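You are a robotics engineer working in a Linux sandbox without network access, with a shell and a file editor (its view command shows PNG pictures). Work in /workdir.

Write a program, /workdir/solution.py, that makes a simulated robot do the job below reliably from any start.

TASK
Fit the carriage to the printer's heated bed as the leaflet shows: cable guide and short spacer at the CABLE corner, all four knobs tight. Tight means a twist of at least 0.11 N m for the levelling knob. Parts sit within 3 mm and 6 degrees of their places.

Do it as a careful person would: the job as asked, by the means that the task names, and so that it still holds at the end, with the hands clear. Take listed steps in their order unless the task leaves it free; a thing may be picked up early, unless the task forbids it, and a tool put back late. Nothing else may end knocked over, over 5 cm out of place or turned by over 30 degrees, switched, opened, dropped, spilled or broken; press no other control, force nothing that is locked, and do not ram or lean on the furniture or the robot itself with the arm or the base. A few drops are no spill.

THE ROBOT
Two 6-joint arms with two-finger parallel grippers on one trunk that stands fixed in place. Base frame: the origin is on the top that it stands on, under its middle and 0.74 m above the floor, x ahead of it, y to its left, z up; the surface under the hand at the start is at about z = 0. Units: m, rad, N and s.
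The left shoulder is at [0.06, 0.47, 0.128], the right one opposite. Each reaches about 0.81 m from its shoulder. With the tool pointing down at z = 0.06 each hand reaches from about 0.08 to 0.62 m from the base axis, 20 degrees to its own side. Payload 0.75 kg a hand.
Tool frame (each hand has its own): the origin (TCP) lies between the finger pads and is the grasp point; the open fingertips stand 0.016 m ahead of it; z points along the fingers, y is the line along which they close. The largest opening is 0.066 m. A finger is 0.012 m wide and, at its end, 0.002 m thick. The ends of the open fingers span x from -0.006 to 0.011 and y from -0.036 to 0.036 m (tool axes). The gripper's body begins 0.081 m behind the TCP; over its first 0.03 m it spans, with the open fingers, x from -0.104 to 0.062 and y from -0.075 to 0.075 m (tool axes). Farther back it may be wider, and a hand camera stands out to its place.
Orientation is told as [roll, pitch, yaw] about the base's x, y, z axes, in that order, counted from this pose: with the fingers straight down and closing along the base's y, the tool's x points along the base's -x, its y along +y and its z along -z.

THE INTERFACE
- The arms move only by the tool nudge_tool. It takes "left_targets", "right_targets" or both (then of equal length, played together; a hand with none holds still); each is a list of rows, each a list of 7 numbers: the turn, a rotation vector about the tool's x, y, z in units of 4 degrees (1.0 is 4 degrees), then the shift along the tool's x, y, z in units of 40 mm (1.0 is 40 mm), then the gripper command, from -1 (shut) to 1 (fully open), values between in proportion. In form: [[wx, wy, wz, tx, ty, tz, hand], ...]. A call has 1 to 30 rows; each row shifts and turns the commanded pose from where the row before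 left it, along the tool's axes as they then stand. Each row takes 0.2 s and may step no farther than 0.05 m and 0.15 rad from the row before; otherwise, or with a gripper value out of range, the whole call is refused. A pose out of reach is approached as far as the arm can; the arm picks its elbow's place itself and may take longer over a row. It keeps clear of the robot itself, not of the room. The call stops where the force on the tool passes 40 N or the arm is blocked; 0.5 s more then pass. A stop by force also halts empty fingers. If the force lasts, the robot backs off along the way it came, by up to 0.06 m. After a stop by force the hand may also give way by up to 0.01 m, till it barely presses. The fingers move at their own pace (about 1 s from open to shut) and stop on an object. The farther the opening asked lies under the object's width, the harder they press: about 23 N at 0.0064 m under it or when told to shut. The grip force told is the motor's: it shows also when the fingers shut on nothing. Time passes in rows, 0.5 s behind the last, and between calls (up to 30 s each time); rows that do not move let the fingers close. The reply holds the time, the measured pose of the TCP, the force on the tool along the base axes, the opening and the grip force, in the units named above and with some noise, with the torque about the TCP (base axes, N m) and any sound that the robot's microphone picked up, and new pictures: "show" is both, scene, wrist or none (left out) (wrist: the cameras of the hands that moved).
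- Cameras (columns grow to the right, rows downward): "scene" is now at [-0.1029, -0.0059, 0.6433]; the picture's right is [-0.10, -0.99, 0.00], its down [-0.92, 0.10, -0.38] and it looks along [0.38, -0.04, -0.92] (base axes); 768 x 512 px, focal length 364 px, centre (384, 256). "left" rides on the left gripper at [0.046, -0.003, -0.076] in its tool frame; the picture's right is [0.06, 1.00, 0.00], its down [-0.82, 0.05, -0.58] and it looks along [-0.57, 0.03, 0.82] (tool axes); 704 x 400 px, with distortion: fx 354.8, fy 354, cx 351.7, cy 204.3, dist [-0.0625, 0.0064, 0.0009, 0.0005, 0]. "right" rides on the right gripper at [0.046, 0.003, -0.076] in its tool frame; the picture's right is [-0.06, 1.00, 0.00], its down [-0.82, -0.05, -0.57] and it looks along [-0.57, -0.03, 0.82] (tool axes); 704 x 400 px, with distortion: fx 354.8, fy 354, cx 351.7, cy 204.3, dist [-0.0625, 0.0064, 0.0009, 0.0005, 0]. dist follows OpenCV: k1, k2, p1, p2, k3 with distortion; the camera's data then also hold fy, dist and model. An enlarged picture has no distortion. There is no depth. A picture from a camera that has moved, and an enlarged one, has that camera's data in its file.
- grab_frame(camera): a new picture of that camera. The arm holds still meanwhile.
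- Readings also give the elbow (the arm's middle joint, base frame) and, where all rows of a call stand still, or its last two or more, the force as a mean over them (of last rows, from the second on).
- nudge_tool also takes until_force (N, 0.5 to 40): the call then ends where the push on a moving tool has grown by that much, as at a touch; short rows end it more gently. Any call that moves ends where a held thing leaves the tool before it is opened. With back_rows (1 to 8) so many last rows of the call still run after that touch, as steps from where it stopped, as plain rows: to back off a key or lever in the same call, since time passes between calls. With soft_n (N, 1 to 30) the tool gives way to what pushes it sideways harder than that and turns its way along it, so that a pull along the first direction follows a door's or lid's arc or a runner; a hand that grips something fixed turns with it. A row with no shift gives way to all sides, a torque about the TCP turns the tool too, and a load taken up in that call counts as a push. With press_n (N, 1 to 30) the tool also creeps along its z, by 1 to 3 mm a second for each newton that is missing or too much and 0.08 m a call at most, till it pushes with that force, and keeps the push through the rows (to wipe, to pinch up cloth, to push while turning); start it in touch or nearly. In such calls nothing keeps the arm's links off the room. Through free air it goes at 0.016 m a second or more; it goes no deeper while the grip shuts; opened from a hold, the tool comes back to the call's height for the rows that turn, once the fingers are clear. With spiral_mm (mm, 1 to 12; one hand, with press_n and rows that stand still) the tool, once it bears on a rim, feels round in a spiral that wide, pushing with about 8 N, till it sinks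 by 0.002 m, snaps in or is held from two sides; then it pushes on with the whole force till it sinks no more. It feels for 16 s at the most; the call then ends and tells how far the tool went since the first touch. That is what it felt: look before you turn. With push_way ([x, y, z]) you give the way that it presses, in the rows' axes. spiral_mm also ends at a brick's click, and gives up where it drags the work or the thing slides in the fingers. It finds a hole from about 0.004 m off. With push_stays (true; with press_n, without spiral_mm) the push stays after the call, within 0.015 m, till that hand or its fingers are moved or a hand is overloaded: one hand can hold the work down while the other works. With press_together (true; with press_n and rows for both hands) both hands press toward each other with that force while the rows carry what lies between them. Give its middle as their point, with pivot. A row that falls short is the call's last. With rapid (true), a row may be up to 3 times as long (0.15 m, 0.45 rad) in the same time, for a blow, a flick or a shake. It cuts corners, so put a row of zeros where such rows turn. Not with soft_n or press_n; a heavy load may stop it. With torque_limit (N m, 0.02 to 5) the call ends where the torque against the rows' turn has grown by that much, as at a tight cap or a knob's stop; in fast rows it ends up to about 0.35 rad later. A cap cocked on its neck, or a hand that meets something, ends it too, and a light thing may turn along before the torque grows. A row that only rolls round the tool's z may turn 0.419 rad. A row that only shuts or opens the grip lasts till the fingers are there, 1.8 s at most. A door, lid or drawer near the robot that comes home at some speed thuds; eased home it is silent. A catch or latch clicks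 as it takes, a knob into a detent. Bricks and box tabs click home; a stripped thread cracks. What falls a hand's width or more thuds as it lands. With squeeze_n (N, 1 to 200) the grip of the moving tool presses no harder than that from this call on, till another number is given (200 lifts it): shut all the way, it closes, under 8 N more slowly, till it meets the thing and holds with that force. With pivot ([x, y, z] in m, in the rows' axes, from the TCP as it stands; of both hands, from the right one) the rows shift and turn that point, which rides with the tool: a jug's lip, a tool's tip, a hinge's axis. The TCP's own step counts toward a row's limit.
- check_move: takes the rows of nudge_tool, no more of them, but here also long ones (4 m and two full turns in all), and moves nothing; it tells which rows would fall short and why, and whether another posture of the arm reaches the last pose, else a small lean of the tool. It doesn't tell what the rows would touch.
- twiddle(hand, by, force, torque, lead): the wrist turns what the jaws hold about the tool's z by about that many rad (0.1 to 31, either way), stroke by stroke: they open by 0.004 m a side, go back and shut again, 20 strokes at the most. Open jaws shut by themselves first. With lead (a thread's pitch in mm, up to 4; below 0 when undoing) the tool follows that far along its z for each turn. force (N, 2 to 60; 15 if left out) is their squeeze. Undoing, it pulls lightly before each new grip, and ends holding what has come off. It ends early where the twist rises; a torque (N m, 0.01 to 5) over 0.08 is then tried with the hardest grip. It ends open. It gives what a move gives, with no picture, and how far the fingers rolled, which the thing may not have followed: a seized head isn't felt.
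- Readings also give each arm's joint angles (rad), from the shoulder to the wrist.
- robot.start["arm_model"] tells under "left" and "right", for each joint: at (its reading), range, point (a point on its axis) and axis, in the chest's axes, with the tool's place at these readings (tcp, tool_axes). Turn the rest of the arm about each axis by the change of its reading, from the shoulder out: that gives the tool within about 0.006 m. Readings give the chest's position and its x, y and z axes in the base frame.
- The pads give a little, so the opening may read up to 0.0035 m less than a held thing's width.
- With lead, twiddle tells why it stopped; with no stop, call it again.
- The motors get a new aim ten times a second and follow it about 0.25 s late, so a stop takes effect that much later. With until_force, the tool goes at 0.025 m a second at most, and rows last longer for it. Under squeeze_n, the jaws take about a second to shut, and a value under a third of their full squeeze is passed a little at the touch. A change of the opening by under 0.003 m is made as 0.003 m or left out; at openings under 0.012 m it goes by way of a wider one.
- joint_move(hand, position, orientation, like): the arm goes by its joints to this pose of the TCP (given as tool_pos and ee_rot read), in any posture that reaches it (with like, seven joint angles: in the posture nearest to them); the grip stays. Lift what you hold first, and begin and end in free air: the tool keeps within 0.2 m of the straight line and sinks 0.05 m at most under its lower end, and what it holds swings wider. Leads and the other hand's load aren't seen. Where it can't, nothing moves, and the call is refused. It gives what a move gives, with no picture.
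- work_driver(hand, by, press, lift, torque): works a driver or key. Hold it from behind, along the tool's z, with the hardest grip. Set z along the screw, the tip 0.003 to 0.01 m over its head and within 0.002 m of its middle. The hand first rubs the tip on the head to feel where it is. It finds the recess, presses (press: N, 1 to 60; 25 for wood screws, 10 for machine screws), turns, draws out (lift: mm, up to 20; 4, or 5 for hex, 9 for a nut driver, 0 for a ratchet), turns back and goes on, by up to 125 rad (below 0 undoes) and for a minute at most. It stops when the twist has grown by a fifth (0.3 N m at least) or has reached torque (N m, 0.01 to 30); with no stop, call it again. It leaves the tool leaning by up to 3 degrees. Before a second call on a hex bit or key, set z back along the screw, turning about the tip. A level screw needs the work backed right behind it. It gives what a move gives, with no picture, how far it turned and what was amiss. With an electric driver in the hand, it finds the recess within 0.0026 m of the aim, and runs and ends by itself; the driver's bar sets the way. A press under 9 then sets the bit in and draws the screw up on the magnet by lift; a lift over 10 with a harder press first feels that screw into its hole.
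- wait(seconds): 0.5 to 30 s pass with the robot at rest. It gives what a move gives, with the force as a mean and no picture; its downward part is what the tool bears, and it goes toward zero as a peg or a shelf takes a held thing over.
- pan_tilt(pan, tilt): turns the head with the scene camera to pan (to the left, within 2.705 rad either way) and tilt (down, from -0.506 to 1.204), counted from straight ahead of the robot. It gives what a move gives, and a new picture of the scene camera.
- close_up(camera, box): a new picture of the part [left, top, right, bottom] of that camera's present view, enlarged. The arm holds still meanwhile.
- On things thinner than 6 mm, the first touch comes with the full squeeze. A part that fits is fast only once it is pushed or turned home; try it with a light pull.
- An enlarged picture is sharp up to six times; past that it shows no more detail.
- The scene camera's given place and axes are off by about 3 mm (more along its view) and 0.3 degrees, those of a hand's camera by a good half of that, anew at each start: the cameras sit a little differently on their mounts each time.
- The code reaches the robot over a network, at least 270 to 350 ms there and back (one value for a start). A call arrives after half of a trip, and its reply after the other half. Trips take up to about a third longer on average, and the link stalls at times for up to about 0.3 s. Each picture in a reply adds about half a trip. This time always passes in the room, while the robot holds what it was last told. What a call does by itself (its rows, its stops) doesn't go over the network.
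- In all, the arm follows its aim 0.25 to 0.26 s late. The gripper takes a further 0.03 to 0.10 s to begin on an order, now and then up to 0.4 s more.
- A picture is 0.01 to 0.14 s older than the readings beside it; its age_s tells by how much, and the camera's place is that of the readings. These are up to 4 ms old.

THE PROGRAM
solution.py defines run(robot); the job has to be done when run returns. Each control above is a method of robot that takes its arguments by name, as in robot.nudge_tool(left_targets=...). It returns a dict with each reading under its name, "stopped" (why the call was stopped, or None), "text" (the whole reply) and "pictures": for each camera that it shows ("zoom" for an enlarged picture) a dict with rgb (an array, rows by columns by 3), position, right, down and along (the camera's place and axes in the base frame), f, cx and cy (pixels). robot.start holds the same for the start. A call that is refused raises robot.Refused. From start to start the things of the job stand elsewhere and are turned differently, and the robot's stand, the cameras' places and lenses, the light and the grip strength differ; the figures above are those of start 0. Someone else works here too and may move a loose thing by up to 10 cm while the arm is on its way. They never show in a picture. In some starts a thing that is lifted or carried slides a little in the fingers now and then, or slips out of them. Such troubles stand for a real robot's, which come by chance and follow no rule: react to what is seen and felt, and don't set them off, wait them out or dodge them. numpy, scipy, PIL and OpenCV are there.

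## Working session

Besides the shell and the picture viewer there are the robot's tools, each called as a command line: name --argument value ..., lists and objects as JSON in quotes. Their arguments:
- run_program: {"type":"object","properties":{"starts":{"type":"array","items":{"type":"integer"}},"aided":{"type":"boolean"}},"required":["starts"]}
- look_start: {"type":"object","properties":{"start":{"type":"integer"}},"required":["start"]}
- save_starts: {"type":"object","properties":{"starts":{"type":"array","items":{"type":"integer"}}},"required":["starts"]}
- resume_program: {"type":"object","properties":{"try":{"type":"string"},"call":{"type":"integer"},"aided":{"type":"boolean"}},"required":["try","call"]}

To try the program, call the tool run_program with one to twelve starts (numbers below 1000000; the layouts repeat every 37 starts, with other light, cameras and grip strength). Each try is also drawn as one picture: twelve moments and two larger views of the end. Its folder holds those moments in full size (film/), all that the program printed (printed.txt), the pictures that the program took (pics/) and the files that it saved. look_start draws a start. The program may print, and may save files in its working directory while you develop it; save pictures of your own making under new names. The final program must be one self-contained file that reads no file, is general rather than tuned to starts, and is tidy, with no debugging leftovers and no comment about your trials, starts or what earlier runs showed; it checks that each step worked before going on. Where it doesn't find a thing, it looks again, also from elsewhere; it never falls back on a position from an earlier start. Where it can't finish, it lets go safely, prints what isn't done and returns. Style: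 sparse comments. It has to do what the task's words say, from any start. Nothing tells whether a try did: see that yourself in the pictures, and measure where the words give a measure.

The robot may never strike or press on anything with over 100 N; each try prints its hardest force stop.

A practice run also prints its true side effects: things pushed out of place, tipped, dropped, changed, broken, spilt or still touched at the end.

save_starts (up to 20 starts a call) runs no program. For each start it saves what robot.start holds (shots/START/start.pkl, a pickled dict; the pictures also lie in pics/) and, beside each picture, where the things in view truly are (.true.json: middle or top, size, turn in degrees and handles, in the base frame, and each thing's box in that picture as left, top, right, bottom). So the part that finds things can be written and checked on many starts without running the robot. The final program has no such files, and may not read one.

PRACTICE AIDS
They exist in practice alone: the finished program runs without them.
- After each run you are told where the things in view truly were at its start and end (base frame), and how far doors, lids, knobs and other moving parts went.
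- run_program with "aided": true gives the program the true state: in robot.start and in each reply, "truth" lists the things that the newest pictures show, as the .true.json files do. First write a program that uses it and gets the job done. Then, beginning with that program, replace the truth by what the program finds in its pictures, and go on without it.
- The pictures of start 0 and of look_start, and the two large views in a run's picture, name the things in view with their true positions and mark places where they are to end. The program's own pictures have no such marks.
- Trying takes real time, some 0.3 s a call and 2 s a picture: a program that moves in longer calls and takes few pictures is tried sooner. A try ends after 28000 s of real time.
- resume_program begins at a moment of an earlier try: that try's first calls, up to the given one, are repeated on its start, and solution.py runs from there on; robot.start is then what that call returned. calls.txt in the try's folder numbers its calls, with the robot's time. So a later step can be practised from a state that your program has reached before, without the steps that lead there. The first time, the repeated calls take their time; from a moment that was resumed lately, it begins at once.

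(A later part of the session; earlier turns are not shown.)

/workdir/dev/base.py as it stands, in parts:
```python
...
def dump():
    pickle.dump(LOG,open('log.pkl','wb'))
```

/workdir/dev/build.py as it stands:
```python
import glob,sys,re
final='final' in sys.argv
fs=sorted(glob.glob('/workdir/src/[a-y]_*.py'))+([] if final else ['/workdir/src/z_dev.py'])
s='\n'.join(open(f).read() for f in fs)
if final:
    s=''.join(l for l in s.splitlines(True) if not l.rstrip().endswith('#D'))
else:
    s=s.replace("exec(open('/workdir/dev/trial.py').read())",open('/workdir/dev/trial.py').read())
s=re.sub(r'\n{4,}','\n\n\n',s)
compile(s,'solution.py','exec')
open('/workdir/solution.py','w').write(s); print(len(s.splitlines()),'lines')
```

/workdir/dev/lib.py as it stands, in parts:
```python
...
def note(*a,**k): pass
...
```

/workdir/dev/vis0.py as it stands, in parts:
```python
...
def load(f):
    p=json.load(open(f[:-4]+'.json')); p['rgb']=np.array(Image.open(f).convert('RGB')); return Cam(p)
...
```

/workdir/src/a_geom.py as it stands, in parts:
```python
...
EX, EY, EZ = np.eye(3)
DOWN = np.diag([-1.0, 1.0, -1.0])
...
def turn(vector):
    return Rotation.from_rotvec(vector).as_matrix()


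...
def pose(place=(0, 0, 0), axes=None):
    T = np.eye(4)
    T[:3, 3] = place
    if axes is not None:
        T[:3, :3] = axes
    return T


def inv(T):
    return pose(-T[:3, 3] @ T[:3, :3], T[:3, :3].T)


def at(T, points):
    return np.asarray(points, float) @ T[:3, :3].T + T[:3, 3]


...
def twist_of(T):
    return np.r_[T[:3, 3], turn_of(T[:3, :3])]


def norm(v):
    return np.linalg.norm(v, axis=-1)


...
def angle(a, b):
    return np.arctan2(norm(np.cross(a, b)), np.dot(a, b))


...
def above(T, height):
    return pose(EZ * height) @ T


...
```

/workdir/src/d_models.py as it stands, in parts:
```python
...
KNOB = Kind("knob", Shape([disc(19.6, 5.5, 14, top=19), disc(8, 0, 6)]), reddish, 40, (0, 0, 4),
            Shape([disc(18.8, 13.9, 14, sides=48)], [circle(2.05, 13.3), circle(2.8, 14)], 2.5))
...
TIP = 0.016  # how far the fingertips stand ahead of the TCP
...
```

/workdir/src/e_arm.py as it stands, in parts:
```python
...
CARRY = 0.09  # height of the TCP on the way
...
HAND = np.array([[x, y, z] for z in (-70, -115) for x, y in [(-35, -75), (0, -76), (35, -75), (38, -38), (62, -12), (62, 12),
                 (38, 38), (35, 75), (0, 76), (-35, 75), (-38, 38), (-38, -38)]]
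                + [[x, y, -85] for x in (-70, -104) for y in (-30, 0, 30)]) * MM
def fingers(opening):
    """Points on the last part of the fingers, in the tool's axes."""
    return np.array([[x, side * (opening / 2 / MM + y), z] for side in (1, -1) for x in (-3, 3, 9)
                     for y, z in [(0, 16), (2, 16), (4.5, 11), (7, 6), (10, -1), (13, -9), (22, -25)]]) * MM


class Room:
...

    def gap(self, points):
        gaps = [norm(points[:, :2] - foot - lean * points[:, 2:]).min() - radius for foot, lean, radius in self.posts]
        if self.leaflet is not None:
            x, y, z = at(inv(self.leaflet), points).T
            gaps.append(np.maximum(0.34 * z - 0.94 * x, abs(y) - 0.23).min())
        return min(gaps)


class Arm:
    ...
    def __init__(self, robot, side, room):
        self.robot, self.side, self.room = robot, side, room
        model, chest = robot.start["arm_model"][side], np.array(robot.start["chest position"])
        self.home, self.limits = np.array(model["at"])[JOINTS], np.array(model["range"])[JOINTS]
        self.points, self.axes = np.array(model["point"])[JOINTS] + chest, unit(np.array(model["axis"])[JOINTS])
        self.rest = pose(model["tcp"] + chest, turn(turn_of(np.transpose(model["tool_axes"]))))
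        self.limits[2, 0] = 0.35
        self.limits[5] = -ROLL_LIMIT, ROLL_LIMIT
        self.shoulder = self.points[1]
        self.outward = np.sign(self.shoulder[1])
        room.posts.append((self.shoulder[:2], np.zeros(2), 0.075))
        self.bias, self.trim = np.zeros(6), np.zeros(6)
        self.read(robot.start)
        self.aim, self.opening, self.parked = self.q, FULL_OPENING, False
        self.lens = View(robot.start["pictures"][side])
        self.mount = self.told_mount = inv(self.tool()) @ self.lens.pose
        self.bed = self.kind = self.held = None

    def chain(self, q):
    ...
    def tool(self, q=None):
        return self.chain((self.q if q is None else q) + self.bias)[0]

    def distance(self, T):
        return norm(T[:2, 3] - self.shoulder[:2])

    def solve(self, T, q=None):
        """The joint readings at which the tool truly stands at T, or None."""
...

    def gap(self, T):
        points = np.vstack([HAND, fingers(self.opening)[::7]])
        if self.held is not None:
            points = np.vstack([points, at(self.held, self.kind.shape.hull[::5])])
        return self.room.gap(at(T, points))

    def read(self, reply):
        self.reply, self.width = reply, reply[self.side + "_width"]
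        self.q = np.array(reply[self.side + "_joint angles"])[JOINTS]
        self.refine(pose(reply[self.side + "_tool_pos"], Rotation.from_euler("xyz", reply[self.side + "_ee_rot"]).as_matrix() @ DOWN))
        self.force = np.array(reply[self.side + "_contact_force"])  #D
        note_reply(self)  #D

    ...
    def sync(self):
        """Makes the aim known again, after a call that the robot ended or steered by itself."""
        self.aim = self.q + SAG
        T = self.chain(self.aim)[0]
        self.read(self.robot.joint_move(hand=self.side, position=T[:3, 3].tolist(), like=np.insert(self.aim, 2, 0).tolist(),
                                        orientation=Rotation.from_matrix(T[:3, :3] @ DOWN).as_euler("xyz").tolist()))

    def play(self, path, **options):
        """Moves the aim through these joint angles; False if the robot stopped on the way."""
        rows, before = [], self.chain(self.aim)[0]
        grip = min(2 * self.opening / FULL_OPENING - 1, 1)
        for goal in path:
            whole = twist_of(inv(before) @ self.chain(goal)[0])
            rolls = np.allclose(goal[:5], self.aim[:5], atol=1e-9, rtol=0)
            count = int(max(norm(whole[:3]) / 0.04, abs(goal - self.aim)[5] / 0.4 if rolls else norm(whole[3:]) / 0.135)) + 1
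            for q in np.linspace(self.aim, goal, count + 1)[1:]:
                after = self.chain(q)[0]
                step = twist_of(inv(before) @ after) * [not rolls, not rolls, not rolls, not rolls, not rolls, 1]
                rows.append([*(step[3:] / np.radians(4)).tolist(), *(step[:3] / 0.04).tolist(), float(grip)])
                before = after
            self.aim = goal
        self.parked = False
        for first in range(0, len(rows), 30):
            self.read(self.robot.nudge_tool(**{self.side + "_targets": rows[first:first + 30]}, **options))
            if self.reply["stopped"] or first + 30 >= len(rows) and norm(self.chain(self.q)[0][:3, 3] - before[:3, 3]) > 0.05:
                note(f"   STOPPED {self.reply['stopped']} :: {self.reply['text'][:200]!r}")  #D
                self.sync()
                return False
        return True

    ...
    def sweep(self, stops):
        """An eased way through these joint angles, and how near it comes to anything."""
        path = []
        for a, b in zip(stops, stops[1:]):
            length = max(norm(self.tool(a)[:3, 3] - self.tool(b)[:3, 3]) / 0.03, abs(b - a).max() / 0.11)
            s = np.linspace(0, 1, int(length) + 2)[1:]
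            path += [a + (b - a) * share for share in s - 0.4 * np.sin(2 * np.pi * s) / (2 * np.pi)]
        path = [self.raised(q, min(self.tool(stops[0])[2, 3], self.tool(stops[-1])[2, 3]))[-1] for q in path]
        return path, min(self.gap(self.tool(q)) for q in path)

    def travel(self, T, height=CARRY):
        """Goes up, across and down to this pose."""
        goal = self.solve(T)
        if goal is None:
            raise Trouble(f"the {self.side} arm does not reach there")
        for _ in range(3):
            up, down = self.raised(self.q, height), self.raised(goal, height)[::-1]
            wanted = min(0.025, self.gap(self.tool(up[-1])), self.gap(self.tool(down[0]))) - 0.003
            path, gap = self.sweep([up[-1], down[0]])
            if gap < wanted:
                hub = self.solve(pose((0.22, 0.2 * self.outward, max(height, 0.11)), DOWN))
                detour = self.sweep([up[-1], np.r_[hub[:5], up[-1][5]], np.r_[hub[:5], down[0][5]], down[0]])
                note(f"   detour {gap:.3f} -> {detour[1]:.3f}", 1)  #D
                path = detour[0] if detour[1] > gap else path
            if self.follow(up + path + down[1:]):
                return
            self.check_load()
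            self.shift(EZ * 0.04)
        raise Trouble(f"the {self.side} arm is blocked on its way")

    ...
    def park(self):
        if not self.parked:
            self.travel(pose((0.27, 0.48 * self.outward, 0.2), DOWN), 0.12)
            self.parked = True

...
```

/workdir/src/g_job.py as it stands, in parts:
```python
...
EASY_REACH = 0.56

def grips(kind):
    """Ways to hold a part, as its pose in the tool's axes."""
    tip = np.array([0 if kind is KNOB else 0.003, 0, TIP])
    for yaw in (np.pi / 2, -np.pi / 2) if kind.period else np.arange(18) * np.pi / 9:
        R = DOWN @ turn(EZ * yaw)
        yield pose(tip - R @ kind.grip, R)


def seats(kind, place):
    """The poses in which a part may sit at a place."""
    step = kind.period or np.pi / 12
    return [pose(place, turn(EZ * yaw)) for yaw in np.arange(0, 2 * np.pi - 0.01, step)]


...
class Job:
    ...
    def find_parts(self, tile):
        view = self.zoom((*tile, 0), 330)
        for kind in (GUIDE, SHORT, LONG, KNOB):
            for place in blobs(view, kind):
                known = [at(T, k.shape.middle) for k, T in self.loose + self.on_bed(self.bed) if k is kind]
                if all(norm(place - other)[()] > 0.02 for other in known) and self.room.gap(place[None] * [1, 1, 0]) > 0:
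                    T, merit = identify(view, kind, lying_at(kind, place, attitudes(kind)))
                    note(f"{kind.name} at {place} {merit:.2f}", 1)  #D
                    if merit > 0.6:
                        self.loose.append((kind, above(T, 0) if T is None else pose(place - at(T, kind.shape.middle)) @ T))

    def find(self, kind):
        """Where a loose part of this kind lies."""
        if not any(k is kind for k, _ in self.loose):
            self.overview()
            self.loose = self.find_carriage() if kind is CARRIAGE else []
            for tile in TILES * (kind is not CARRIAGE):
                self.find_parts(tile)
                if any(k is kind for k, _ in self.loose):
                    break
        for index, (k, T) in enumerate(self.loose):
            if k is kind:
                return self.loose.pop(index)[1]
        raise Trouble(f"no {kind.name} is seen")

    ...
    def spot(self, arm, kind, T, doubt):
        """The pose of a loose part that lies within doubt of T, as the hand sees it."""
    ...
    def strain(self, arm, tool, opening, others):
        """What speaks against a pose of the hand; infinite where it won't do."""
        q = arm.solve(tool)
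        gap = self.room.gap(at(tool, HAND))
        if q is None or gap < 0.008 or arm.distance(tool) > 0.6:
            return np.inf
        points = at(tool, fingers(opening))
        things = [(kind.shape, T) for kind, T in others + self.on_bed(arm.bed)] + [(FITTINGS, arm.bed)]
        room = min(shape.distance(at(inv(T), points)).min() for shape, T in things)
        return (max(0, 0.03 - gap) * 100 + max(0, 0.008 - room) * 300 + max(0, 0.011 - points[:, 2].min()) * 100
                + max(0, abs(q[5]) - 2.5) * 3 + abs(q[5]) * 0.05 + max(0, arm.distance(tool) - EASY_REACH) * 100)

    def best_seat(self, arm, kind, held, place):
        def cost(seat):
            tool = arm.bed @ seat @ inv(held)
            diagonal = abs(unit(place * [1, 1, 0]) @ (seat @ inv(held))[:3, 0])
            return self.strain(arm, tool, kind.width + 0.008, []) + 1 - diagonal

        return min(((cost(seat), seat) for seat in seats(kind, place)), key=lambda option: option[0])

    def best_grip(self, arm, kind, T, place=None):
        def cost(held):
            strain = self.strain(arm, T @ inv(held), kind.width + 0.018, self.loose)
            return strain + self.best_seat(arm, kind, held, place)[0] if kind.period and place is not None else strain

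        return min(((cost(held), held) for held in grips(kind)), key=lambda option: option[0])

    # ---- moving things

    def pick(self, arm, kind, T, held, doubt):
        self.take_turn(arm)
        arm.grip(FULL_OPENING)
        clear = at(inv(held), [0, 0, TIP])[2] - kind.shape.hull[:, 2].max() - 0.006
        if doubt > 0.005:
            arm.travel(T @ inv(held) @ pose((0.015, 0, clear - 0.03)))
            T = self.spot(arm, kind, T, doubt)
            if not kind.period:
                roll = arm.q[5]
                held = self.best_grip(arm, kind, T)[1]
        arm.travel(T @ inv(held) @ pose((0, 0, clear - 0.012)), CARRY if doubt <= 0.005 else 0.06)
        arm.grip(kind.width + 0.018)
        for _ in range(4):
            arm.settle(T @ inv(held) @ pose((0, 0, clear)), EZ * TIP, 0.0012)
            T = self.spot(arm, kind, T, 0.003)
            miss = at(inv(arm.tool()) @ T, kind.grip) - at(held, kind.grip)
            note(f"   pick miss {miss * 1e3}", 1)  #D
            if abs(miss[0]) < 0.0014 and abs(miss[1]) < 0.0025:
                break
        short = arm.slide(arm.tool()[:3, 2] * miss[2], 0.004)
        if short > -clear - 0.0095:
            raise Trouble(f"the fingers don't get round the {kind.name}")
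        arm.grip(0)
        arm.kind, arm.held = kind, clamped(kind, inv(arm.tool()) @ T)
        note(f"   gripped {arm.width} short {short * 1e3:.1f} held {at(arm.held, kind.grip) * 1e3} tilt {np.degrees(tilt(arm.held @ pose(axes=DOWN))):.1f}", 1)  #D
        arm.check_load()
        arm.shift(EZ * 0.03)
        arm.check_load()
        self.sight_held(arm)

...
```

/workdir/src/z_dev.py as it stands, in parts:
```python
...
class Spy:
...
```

View /tmp/m1.png

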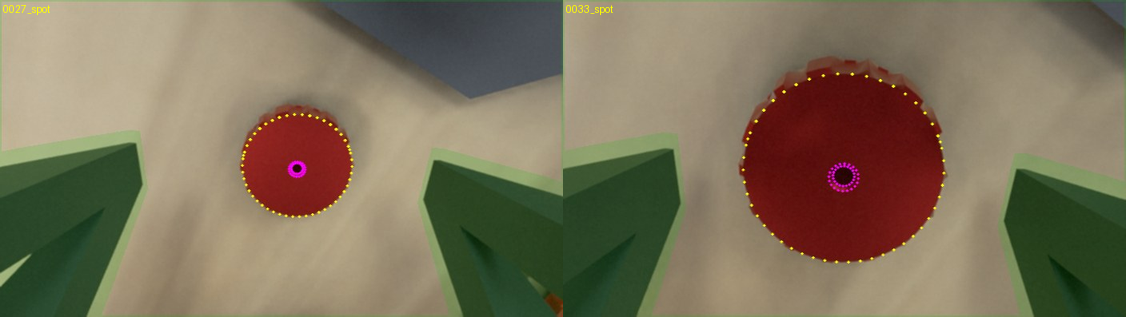

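```bash
cd /workdir; python3 - <<'E'
import json,numpy as np
out=[]
for s in range(20):
    th=json.load(open(f'/workdir/shots/{s}/pics/000_scene.true.json'))['things']
    P=[(o['name'][:9],np.array(o['centre'])) for o in th if any(k in o['name'] for k in('knob','spacer','guide','bed carriage')) and 'board' not in o['name']]
    a=min(P,key=lambda p:np.hypot(p[1][0]-.06,abs(p[1][1])-.47)); b=min(P,key=lambda p:np.hypot(p[1][0]-.02,p[1][1]))
    print(s,a[0],a[1][:2],round(np.hypot(a[1][0]-.06,abs(a[1][1])-.47),3),'|',b[0],b[1][:2],round(np.hypot(b[1][0]-.02,b[1][1]),3))
E
cp dev/trial.py dev/trial_knob.py
cat > dev/trial.py <<'E'
def run(robot):
    robot = Spy(robot)
    job = Job(robot); arm = job.arms[0]
    for a in job.arms: a.sync(); a.park()
    res = []
    def test(T):
        path = [arm.solve(above(T, 0.1)), arm.solve(T)]
        if any(q is None for q in path): return 'ik'
        rows, before = [], arm.chain(arm.aim)[0]
        for q in [(arm.aim + path[0]) / 2] + path:
            after = arm.chain(q)[0]; step = twist_of(inv(before) @ after); before = after
            rows.append([*(step[3:] / np.radians(4)).tolist(), *(step[:3] / 0.04).tolist(), 0.7])
        return robot.check_move(left_targets=rows)
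    for r in (0.11, 0.13, 0.15, 0.17, 0.19, 0.21):
        for yaw in (0, 0.8, 1.57, 2.3, 2.85):
            for lean in (0, 0.35):
                R = turn(EZ * -np.pi / 2) @ turn(EY * lean) @ turn(EZ * yaw) @ DOWN
                res.append(('base', r, yaw, lean, test(pose((0.06, 0.47 - r, 0.02), R))))
    for x, y in ((0.08, 0.04), (0.11, 0.06), (0.13, 0.06), (0.02, 0.1), (0.02, 0.13), (0.02, 0.16)):
        for yaw in (0, -0.8, -1.57, -2.3, -3.14, 0.8):
            res.append(('pole', (x, y), yaw, 0, test(pose((x, y, 0.045 if x > 0.05 else 0.02), turn(EZ * yaw) @ DOWN))))
    pickle.dump(res, open('res.pkl', 'wb'))
E
python3 dev/build.py
```

```text
0 levelling [0.161 0.343] 0.162 | levelling [0.167 0.17 ] 0.225
1 levelling [0.064 0.321] 0.149 | levelling [0.114 0.227] 0.246
2 short spa [0.192 0.289] 0.224 | levelling [0.164 0.129] 0.193
3 short spa [0.236 0.353] 0.211 | levelling [-0.021  0.223] 0.227
4 levelling [0.103 0.227] 0.247 | levelling [0.236 0.097] 0.237
5 levelling [0.215 0.39 ] 0.174 | levelling [0.111 0.258] 0.274
6 levelling [0.207 0.297] 0.227 | levelling [0.224 0.121] 0.237
7 levelling [0.123 0.298] 0.183 | levelling [0.166 0.131] 0.196
8 levelling [0.165 0.34 ] 0.167 | levelling [0.165 0.19 ] 0.239
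9 levelling [0.097 0.25 ] 0.223 | levelling [0.091 0.151] 0.167
10 bed carri [ 0.304 -0.367] 0.265 | levelling [0.111 0.168] 0.191
11 bed carri [ 0.218 -0.301] 0.231 | levelling [0.168 0.144] 0.206
12 levelling [0.1   0.271] 0.203 | levelling [-0.007  0.223] 0.225
13 levelling [-0.001  0.315] 0.167 | levelling [0.032 0.18 ] 0.18
14 levelling [0.268 0.245] 0.306 | levelling [0.076 0.118] 0.131
15 levelling [0.16  0.329] 0.173 | long spac [0.218 0.16 ] 0.255
16 levelling [0.066 0.22 ] 0.25 | levelling [0.089 0.146] 0.161
17 levelling [0.165 0.29 ] 0.208 | levelling [0.021 0.13 ] 0.13
18 levelling [0.09  0.265] 0.207 | levelling [0.09  0.265] 0.274
19 short spa [0.222 0.335] 0.211 | levelling [0.179 0.163] 0.228
1303 lines
```

run_program --starts '[1]' --aided true

```text
start 1: the program ran to its end; ended at 37 s after 100 calls; force stops 0; side effects: none; picture: runs/010_start1/film.png
truly, at the start (base frame, m): heated bed middle [0.305, 0.029, 0.019], turned -85.0 degrees; cable guide middle [0.378, 0.375, 0.014], turned 75.0 degrees; short spacer middle [0.277, 0.366, 0.015], turned -90.0 degrees; long spacer middle [0.277, 0.314, 0.017], turned -90.0 degrees; long spacer middle [0.259, 0.279, 0.017], turned 6.0 degrees; long spacer middle [0.277, 0.21, 0.017], turned -90.0 degrees; bed carriage middle [0.235, -0.251, 0.018], turned -113.0 degrees; levelling knob middle [0.064, 0.321, 0.007], turned 134.0 degrees; levelling knob middle [0.206, 0.326, 0.015], turned 83.0 degrees; levelling knob middle [0.114, 0.227, 0.007], turned -72.0 degrees; levelling knob middle [0.337, 0.286, 0.015], turned 71.0 degrees; model kit box middle [0.57, -0.43, 0.035], turned -96.0 degrees; spacer board middle [0.277, 0.291, 0.006], turned -90.0 degrees;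 carriage board middle [0.281, -0.229, 0.004], turned -85.0 degrees
truly, at the end (base frame, m): heated bed middle [0.305, 0.029, 0.019], turned -85.0 degrees; cable guide middle [0.378, 0.375, 0.014], turned 75.0 degrees; short spacer middle [0.277, 0.366, 0.015], turned -90.0 degrees; long spacer middle [0.277, 0.314, 0.017], turned -90.0 degrees; long spacer middle [0.259, 0.279, 0.017], turned 6.0 degrees; long spacer middle [0.277, 0.21, 0.017], turned -90.0 degrees; bed carriage middle [0.235, -0.251, 0.018], turned -113.0 degrees; levelling knob middle [0.064, 0.321, 0.007], turned 134.0 degrees; levelling knob middle [0.206, 0.326, 0.015], turned 83.0 degrees; levelling knob middle [0.114, 0.227, 0.007], turned -72.0 degrees; levelling knob middle [0.337, 0.286, 0.015], turned 71.0 degrees; spacer board middle [0.277, 0.291, 0.006], turned -90.0 degrees; carriage board middle [0.281, -0.229, 0.004], turned -85.0 degrees; model kit box middle [0.57, -0.43, 0.035], turned -96.0 degrees
```

```bash
cd /workdir/runs/010_start1; python3 - <<'E'
import pickle,collections
res=pickle.load(open('res.pkl','rb'))
T={}
for r in res:
    t=r[-1] if isinstance(r[-1],str) else r[-1]['text']
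    import re
    k=re.sub(r'[-\d.]+','#',t); 
    if k not in T: T[k]=len(T); print(T[k],repr(t)[:420], '' if isinstance(r[-1],str) else list(r[-1].keys()))
line=collections.defaultdict(list)
for r in res:
    t=r[-1] if isinstance(r[-1],str) else r[-1]['text']
    line[(r[0],r[1],r[3])].append(f"{r[2]}:{T[re.sub(r'[-0-9.]+','#',t)]}")
for k,v in line.items(): print(k,' '.join(v))
E
```

```text
0 "left hand would fall short: row 3 (row 3: the arm would meet the robot's body; short by 0.087 m and 0.0 rad; no clear posture reaches the last pose from here)" ['stopped', 'text', 'left hand would fall short', 'truth', 'pictures']
1 "left hand would fall short: row 3 (row 3: the arm would meet the robot's body; short by 0.027 m and 0.0 rad; no clear posture reaches the last pose from here; it does with the tool turned by [0.192, 0.192, 0.0] rad about the base axes)" ['stopped', 'text', 'left hand would fall short', 'truth', 'pictures']
2 'every row is in reach' ['stopped', 'text', 'every row is in reach', 'truth', 'pictures']
3 "left hand would fall short: row 2, 3 (row 2: the arm would meet the robot's body; short by 0.014 m and 0.052 rad; no clear posture reaches the last pose from here; it does with the tool turned by [0.192, -0.175, 0.0] rad about the base axes)" ['stopped', 'text', 'left hand would fall short', 'truth', 'pictures']
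('base', 0.11, 0) 0:0 0.8:0 1.57:0 2.3:0 2.85:0
('base', 0.11, 0.35) 0:0 0.8:0 1.57:0 2.3:0 2.85:0
('base', 0.13, 0) 0:1 0.8:0 1.57:0 2.3:0 2.85:1
('base', 0.13, 0.35) 0:2 0.8:0 1.57:0 2.3:0 2.85:2
('base', 0.15, 0) 0:2 0.8:1 1.57:1 2.3:1 2.85:1
('base', 0.15, 0.35) 0:2 0.8:2 1.57:1 2.3:1 2.85:2
('base', 0.17, 0) 0:2 0.8:2 1.57:1 2.3:1 2.85:2
('base', 0.17, 0.35) 0:2 0.8:2 1.57:2 2.3:2 2.85:2
('base', 0.19, 0) 0:2 0.8:2 1.57:2 2.3:2 2.85:2
('base', 0.19, 0.35) 0:2 0.8:2 1.57:2 2.3:2 2.85:2
('base', 0.21, 0) 0:2 0.8:2 1.57:2 2.3:2 2.85:2
('base', 0.21, 0.35) 0:2 0.8:2 1.57:2 2.3:2 2.85:2
('pole', (0.08, 0.04), 0) 0:2 -0.8:0 -1.57:1 -2.3:2 -3.14:1 0.8:2
('pole', (0.11, 0.06), 0) 0:2 -0.8:2 -1.57:2 -2.3:2 -3.14:2 0.8:2
('pole', (0.13, 0.06), 0) 0:2 -0.8:2 -1.57:2 -2.3:2 -3.14:2 0.8:2
('pole', (0.02, 0.1), 0) 0:1 -0.8:1 -1.57:1 -2.3:3 -3.14:1 0.8:2
('pole', (0.02, 0.13), 0) 0:2 -0.8:2 -1.57:2 -2.3:2 -3.14:2 0.8:2
('pole', (0.02, 0.16), 0) 0:2 -0.8:2 -1.57:2 -2.3:2 -3.14:2 0.8:2
```

```bash
cd /workdir; cp dev/trial_knob.py dev/trial.py; python3 - <<'E'
p='src/e_arm.py'; s=open(p).read()
s=s.replace("room.posts.append((self.shoulder[:2], np.zeros(2), 0.075))","room.posts.append((self.shoulder[:2], np.zeros(2), 0.095))")
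s=s.replace('''    def gap(self, points):
        gaps = [norm(points[:, :2] - foot - lean * points[:, 2:]).min() - radius for foot, lean, radius in self.posts]
        if self.leaflet is not None:
            x, y, z = at(inv(self.leaflet), points).T
            gaps.append(np.maximum(0.34 * z - 0.94 * x, abs(y) - 0.23).min())
        return min(gaps)
''','''    def post_gap(self, points):
        return min(norm(points[:, :2] - foot - lean * points[:, 2:]).min() - radius for foot, lean, radius in self.posts)

    def leaflet_gap(self, points):
        if self.leaflet is None:
            return np.inf
        x, y, z = at(inv(self.leaflet), points).T
        return np.maximum(0.34 * z - 0.94 * x, abs(y) - 0.23).min()
''')
a=s.index("    def gap(self, T):"); b=s.index("    def read(self")
s=s[:a]+'''    def gap(self, q):
        """How near the hand comes to anything, truly or as the robot believes."""
        points = np.vstack([HAND, fingers(self.opening)[::7]])
        if self.held is not None:
            points = np.vstack([points, at(self.held, self.kind.shape.hull[::5])])
        true, believed = at(self.tool(q), points), at(self.chain(q)[0], HAND)
        return min(self.room.leaflet_gap(true), self.room.post_gap(np.vstack([true[:len(HAND)], believed])))

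'''+s[b:]
s=s.replace("min(self.gap(self.tool(q)) for q in path)","min(self.gap(q) for q in path)")
s=s.replace("self.gap(self.tool(up[-1])), self.gap(self.tool(down[0]))","self.gap(up[-1]), self.gap(down[0])")
s=s.replace('''            if self.reply["stopped"] or first''','''            if not self.reply["text"].startswith("time_s"): note("   TEXT " + self.reply["text"].split("time_s")[0], 1)  #D
            if self.reply["stopped"] or first''')
open(p,'w').write(s)

p='src/g_job.py'; s=open(p).read()
a=s.index("def grips(kind)"); b=s.index("def seats(")
s=s[:a]+'''def grips(kind, leans):
    """Ways to hold a part, as its pose in the tool's axes."""
    tip = np.array([0 if kind is KNOB else 0.003, 0, TIP])
    for yaw in (np.pi / 2, -np.pi / 2) if kind.period else np.arange(18) * np.pi / 9:
        for lean in leans:
            R = turn(EY * lean) @ DOWN @ turn(EZ * yaw)
            yield pose(tip - R @ kind.grip, R)


def lean_of(held):
    return angle(held[:3, 2], -EZ)


'''+s[b:]
s=s.replace("self.room.gap(place[None] * [1, 1, 0]) > 0","self.room.leaflet_gap(place[None] * [1, 1, 0]) > 0")
s=s.replace('''        gap = self.room.gap(at(tool, HAND))
        if q is None or gap < 0.008 or arm.distance(tool) > 0.6:
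            return np.inf
''','''        gap = -1 if q is None else min(arm.gap(q), at(tool, HAND)[:, 2].min() - 0.015)
        if gap < 0.006:
            return np.inf
''')
s=s.replace("max(0, arm.distance(tool) - EASY_REACH) * 100)","max(0, 0.85 - q[2]) * 8)")
a=s.index("    def best_grip("); b=s.index("    # ---- moving things")
s=s[:a]+'''    def best_grip(self, arm, kind, T, place=None):
        """The best way to take a part, if place is given one in which it can also be fitted there."""
        def cost(held):
            strain = self.strain(arm, T @ inv(held), kind.width + 0.018, self.loose) + 6 * lean_of(held)
            return strain + self.best_seat(arm, kind, held, place)[0] if kind.period and place is not None else strain

        leans = (0,) if kind is KNOB and place is not None else (0, 0.3, -0.3, 0.55, -0.55)
        return min(((cost(held), held) for held in grips(kind, leans)), key=lambda option: option[0])

'''+s[b:]
s=s.replace('''        clear = at(inv(held), [0, 0, TIP])[2] - kind.shape.hull[:, 2].max() - 0.006
        if doubt > 0.005:
            arm.travel(T @ inv(held) @ pose((0.015, 0, clear - 0.03)))
            T = self.spot(arm, kind, T, doubt)
            if not kind.period:
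                roll = arm.q[5]
                held = self.best_grip(arm, kind, T)[1]
        arm.travel(T @ inv(held) @ pose((0, 0, clear - 0.012)), CARRY if doubt <= 0.005 else 0.06)
''','''        near = at(held, kind.shape.hull)
        clear = near[abs(near[:, 0]) < 0.023, 2].min() - TIP - 0.006
        arm.travel(T @ inv(held) @ pose((0.012, 0, clear - 0.03)))
        T = self.spot(arm, kind, T, doubt)
        arm.travel(T @ inv(held) @ pose((0, 0, clear - 0.012)), 0.06)
''')
s=s.replace("if short > -clear - 0.0095:","if short > 0.0055:")
s=s.replace('''        for index, (k, T) in enumerate(self.loose):
''','''        self.loose.sort(key=lambda part: -self.arms[0].distance(part[1]))
        for index, (k, T) in enumerate(self.loose):
''')
open(p,'w').write(s)
E
python3 dev/build.py; ls ckpt
```

```text
1338 lines
0_115.5.pkl
0_158.6.pkl
0_254.9.pkl
0_311.6.pkl
0_360.0.pkl
0_435.0.pkl
0_59.6.pkl
1_56.3.pkl
```

run_program --starts '[1]' --aided true

```text
start 1: the program ran to its end; ended at 272 s after 82 calls; force stops 0; side effects: none; picture: runs/011_start1/film.png
truly, at the start (base frame, m): heated bed middle [0.305, 0.029, 0.019], turned -85.0 degrees; cable guide middle [0.378, 0.375, 0.014], turned 75.0 degrees; short spacer middle [0.277, 0.366, 0.015], turned -90.0 degrees; long spacer middle [0.277, 0.314, 0.017], turned -90.0 degrees; long spacer middle [0.259, 0.279, 0.017], turned 6.0 degrees; long spacer middle [0.277, 0.21, 0.017], turned -90.0 degrees; bed carriage middle [0.235, -0.251, 0.018], turned -113.0 degrees; levelling knob middle [0.064, 0.321, 0.007], turned 134.0 degrees; levelling knob middle [0.206, 0.326, 0.015], turned 83.0 degrees; levelling knob middle [0.114, 0.227, 0.007], turned -72.0 degrees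; levelling knob middle [0.337, 0.286, 0.015], turned 71.0 degrees; model kit box middle [0.57, -0.43, 0.035], turned -96.0 degrees; spacer board middle [0.277, 0.291, 0.006], turned -90.0 degrees; carriage board middle [0.281, -0.229, 0.004], turned -85.0 degrees
truly, at the end (base frame, m): heated bed middle [0.306, 0.026, 0.019], turned -86.0 degrees; cable guide middle [0.378, 0.375, 0.014], turned 75.0 degrees; short spacer middle [0.277, 0.366, 0.015], turned -90.0 degrees; long spacer middle [0.277, 0.314, 0.017], turned -90.0 degrees; long spacer middle [0.259, 0.279, 0.017], turned 6.0 degrees; long spacer middle [0.277, 0.21, 0.017], turned -90.0 degrees; bed carriage middle [0.235, -0.251, 0.018], turned -113.0 degrees; levelling knob middle [0.064, 0.321, 0.007], turned 134.0 degrees; levelling knob middle [0.206, 0.326, 0.015], turned 83.0 degrees; levelling knob middle [0.114, 0.227, 0.007], turned -72.0 degrees; levelling knob middle [0.375, 0.106, 0.035], turned -142.0 degrees; leaflet middle [0.538, 0.003, 0.133], turned -90.0 degrees; spacer board middle [0.277, 0.291, 0.006], turned -90.0 degrees; carriage board middle [0.281, -0.229, 0.004], turned -85.0 degrees; model kit box middle [0.57, -0.43, 0.035], turned -96.0 degrees
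[271]     ~~~~~~~~^^^^^^^^^^ |   File "solution.py", line 1316, in knob_exp |     raise SystemError('stop') | SystemError: stop
[271] real 430
```

```bash
cd /workdir/runs/011_start1; grep -v " at \[0\.[0-9]* \|settle" log.txt | cut -c1-170 | sed -n '/ckpt prepared/,$p' | grep -v "_elbow\|^right\|chest\|head pan\|File\|\^\^\|_rot\|angles"
```

```text
[25 56] ckpt prepared call 25
[25 56]  knob by left cost 0.00 direct True
[27 62]    spot knob 1.01 [338.54 284.61   9.51] tilt 0.6 moved [-1.65 -2.91  0.5 ]
[27 62]         level [338.75 284.43   9.15]
[32 70]    spot knob 0.82 [338.7  284.5    8.98] tilt 0.3 moved [-0.07  0.05 -0.17]
[32 70]         level [338.66 284.45   8.96]
[32 70]    pick miss [-0.31  0.69 17.46]
[33 73]    slide [ -0.05  -0.   -17.46] extra 0.0 went [ -0.42  -0.34 -17.89] F [ 1.7 -0.4  6. ]
[34 75]    gripped 0.0389 short -0.4 held [-0.44  0.   15.26] tilt 0.1
[36 77]    sight held 0.80 moved [-0.22  0.14  0.61] [-0.58 -0.01 -0.  ] width 0.0389
[38 83]    sight bed [0.91 0.97 0.15] moved [ 0.3  -0.6   0.29] [ 0.07  0.14 -0.13]
[39 83]    sight held 0.77 moved [-0.02 -0.01 -0.02] [-0.01  0.07 -0.  ] width 0.0389
[39 83]    line up 0 miss [-1.91  0.24 10.62] [-0.54  0.18  0.05]
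[45 98]    sight bed [0.87 0.98 0.  ] moved [-0.01  0.22  0.04] [0.02 0.   0.08]
[46 98]    sight held 0.82 moved [-0.02  0.   -0.01] [-0.   -0.05  0.  ] width 0.0389
[46 98]    line up 1 miss [-1.3   0.88  1.35] [-0.16 -0.38 -0.17]
[49 105]    sight bed [0.86 0.98 0.  ] moved [-0.1  -0.02 -0.04] [-0.    0.    0.02]
[50 105]    sight held 0.79 moved [-0.02 -0.    0.02] [-0.02 -0.06  0.  ] width 0.0389
[50 105]    line up 2 miss [-1.14  0.36 -0.25] [-0.29 -0.2  -0.05]
[54 115]    sight bed [0.84 0.98 0.  ] moved [-0.02  0.13  0.  ] [-0.   -0.   -0.01]
[55 115]    sight held 0.82 moved [ 0.02 -0.02 -0.02] [ 0.07  0.03 -0.  ] width 0.0389
[55 115]    line up 3 miss [-0.51  0.55 -0.31] [-0.37 -0.13 -0.1 ]
[56 118]    slide [  0.01   0.03 -12.69] extra 0.0 went [ -1.06  -1.21 -11.48] F [ 1.6 -1.5  3.4]
[57 119]    slide [  0.01   0.03 -12.69] extra 1.2 went [ -1.06  -1.21 -11.88] F [ 2.7 -3.3  7.5]
[57 119]   entry short 0.8 at [ 0.88 -0.2   5.81 -2.67 -0.68 -1.73]
[58 120] ckpt knob on tip call 58
[58 120] start knob [-74.2   74.58  30.81] q6 -1.59 F [2.7, -3.3, 7.5] M [0.21, 0.18, -0.01] w 0.0389 '' []
[59 122] turn knob [-74.25  74.54  30.83] q6 -2.17 F [3.4, -3.2, 9.1] M [0.47, 0.21, 0.02] w 0.0389 '' []
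[60 123] turn knob [-74.48  74.47  30.53] q6 -2.77 F [2.1, -3.0, 8.4] M [0.45, 0.17, 0.06] w 0.0389 '' []
[62 126] open knob [-74.47  74.46  30.43] q6 -2.78 F [4.0, -3.7, 0.6] M [0.11, 0.2, -0.01] w 0.0459 '' []
[63 129] back knob [-75.66  73.77  29.02] q6 2.78 F [-1.5, 0.6, 3.6] M [0.25, 0.18, -0.01] w 0.0459 '' []
[65 132] shut knob [-75.74  74.    28.62] q6 2.79 F [0.1, -0.7, 6.7] M [0.1, 0.13, 0.03] w 0.0386 '' []
[66 135] stroke knob [-75.09  73.48  28.12] q6 -2.79 F [3.9, -3.8, 7.1] M [0.49, 0.17, 0.0] w 0.0381 '' []
[67 137] open knob [-75.12  73.41  28.02] q6 -2.80 F [3.2, -4.3, 1.0] M [0.14, 0.23, 0.03] w 0.0459 '' []
[68 141] back knob [-75.86  73.45  27.01] q6 2.78 F [-6.8, 8.1, 0.8] M [-0.16, -0.11, 0.04] w 0.0459 '' []
[70 142] shut knob [-75.83  73.64  26.91] q6 2.80 F [-6.8, 6.5, 1.6] M [-0.25, -0.22, 0.02] w 0.0383 '' []
[71 146] stroke knob [-75.63  73.32  26.41] q6 -2.79 F [1.0, -1.8, 5.5] M [0.47, 0.1, 0.01] w 0.0378 '' []
[72 148] open knob [-75.63  73.31  26.31] q6 -2.80 F [3.8, -4.3, 1.5] M [0.12, 0.25, 0.02] w 0.0459 '' []
[73 152] back knob [-75.8   73.31  26.11] q6 2.78 F [-0.2, 0.3, 2.9] M [0.14, 0.08, -0.06] w 0.0459 '' []
[75 154] shut knob [-75.98  73.4   25.91] q6 2.79 F [-2.8, 2.9, 0.6] M [-0.23, -0.14, -0.04] w 0.0389 '' []
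[76 158] stroke knob [-75.54  73.05  25.41] q6 -2.79 F [3.2, -3.8, 4.2] M [0.41, 0.18, 0.03] w 0.0389 '' []
[79 235] twiddle knob [-77.11  71.74   1.07] q6 -3.06 F [1.2, -1.0, 1.3] M [0.11, 0.09, -0.03] w 0.0659 '' []
[79 235] time_s: 235.1
left_tool_pos: [0.3744, 0.1145, 0.0223]
left_contact_force: [1.2, -1.0, 1.3]
left_mean force: [1.35, -0.21, 1.29]
left_moment: [0.11, 0.09, -0.03]
left_width: 0.0659
left_grip_force: 0.1
fingers rolled: 2.985
strokes: 5
[81 271] twiddle knob [-75.24  68.54   1.45] q6 -3.07 F [-6.9, 8.8, -2.0] M [-0.33, -0.22, -0.04] w 0.0656 '' []
[81 271] time_s: 271.1
left_tool_pos: [0.3715, 0.1121, 0.0227]
left_contact_force: [-6.9, 8.8, -2.0]
left_moment: [-0.33, -0.22, -0.04]
left_width: 0.0656
left_grip_force: 0.1
stopped: the force on the tool changed by as much as was asked; the commanded pose is now the measured one
fingers rolled: 0.0
strokes: 0
[82 271] Traceback (most recent call last):
    job.fit(kind, place)
    return self.check(arm, kind, self.insert(arm, place))
    return self.screw_down(arm, seat)
    return knob_trial(self, arm, seat)  #D
    knob_exp(job, arm)
    raise SystemError('stop')
SystemError: stop

[82 271] real 430
```

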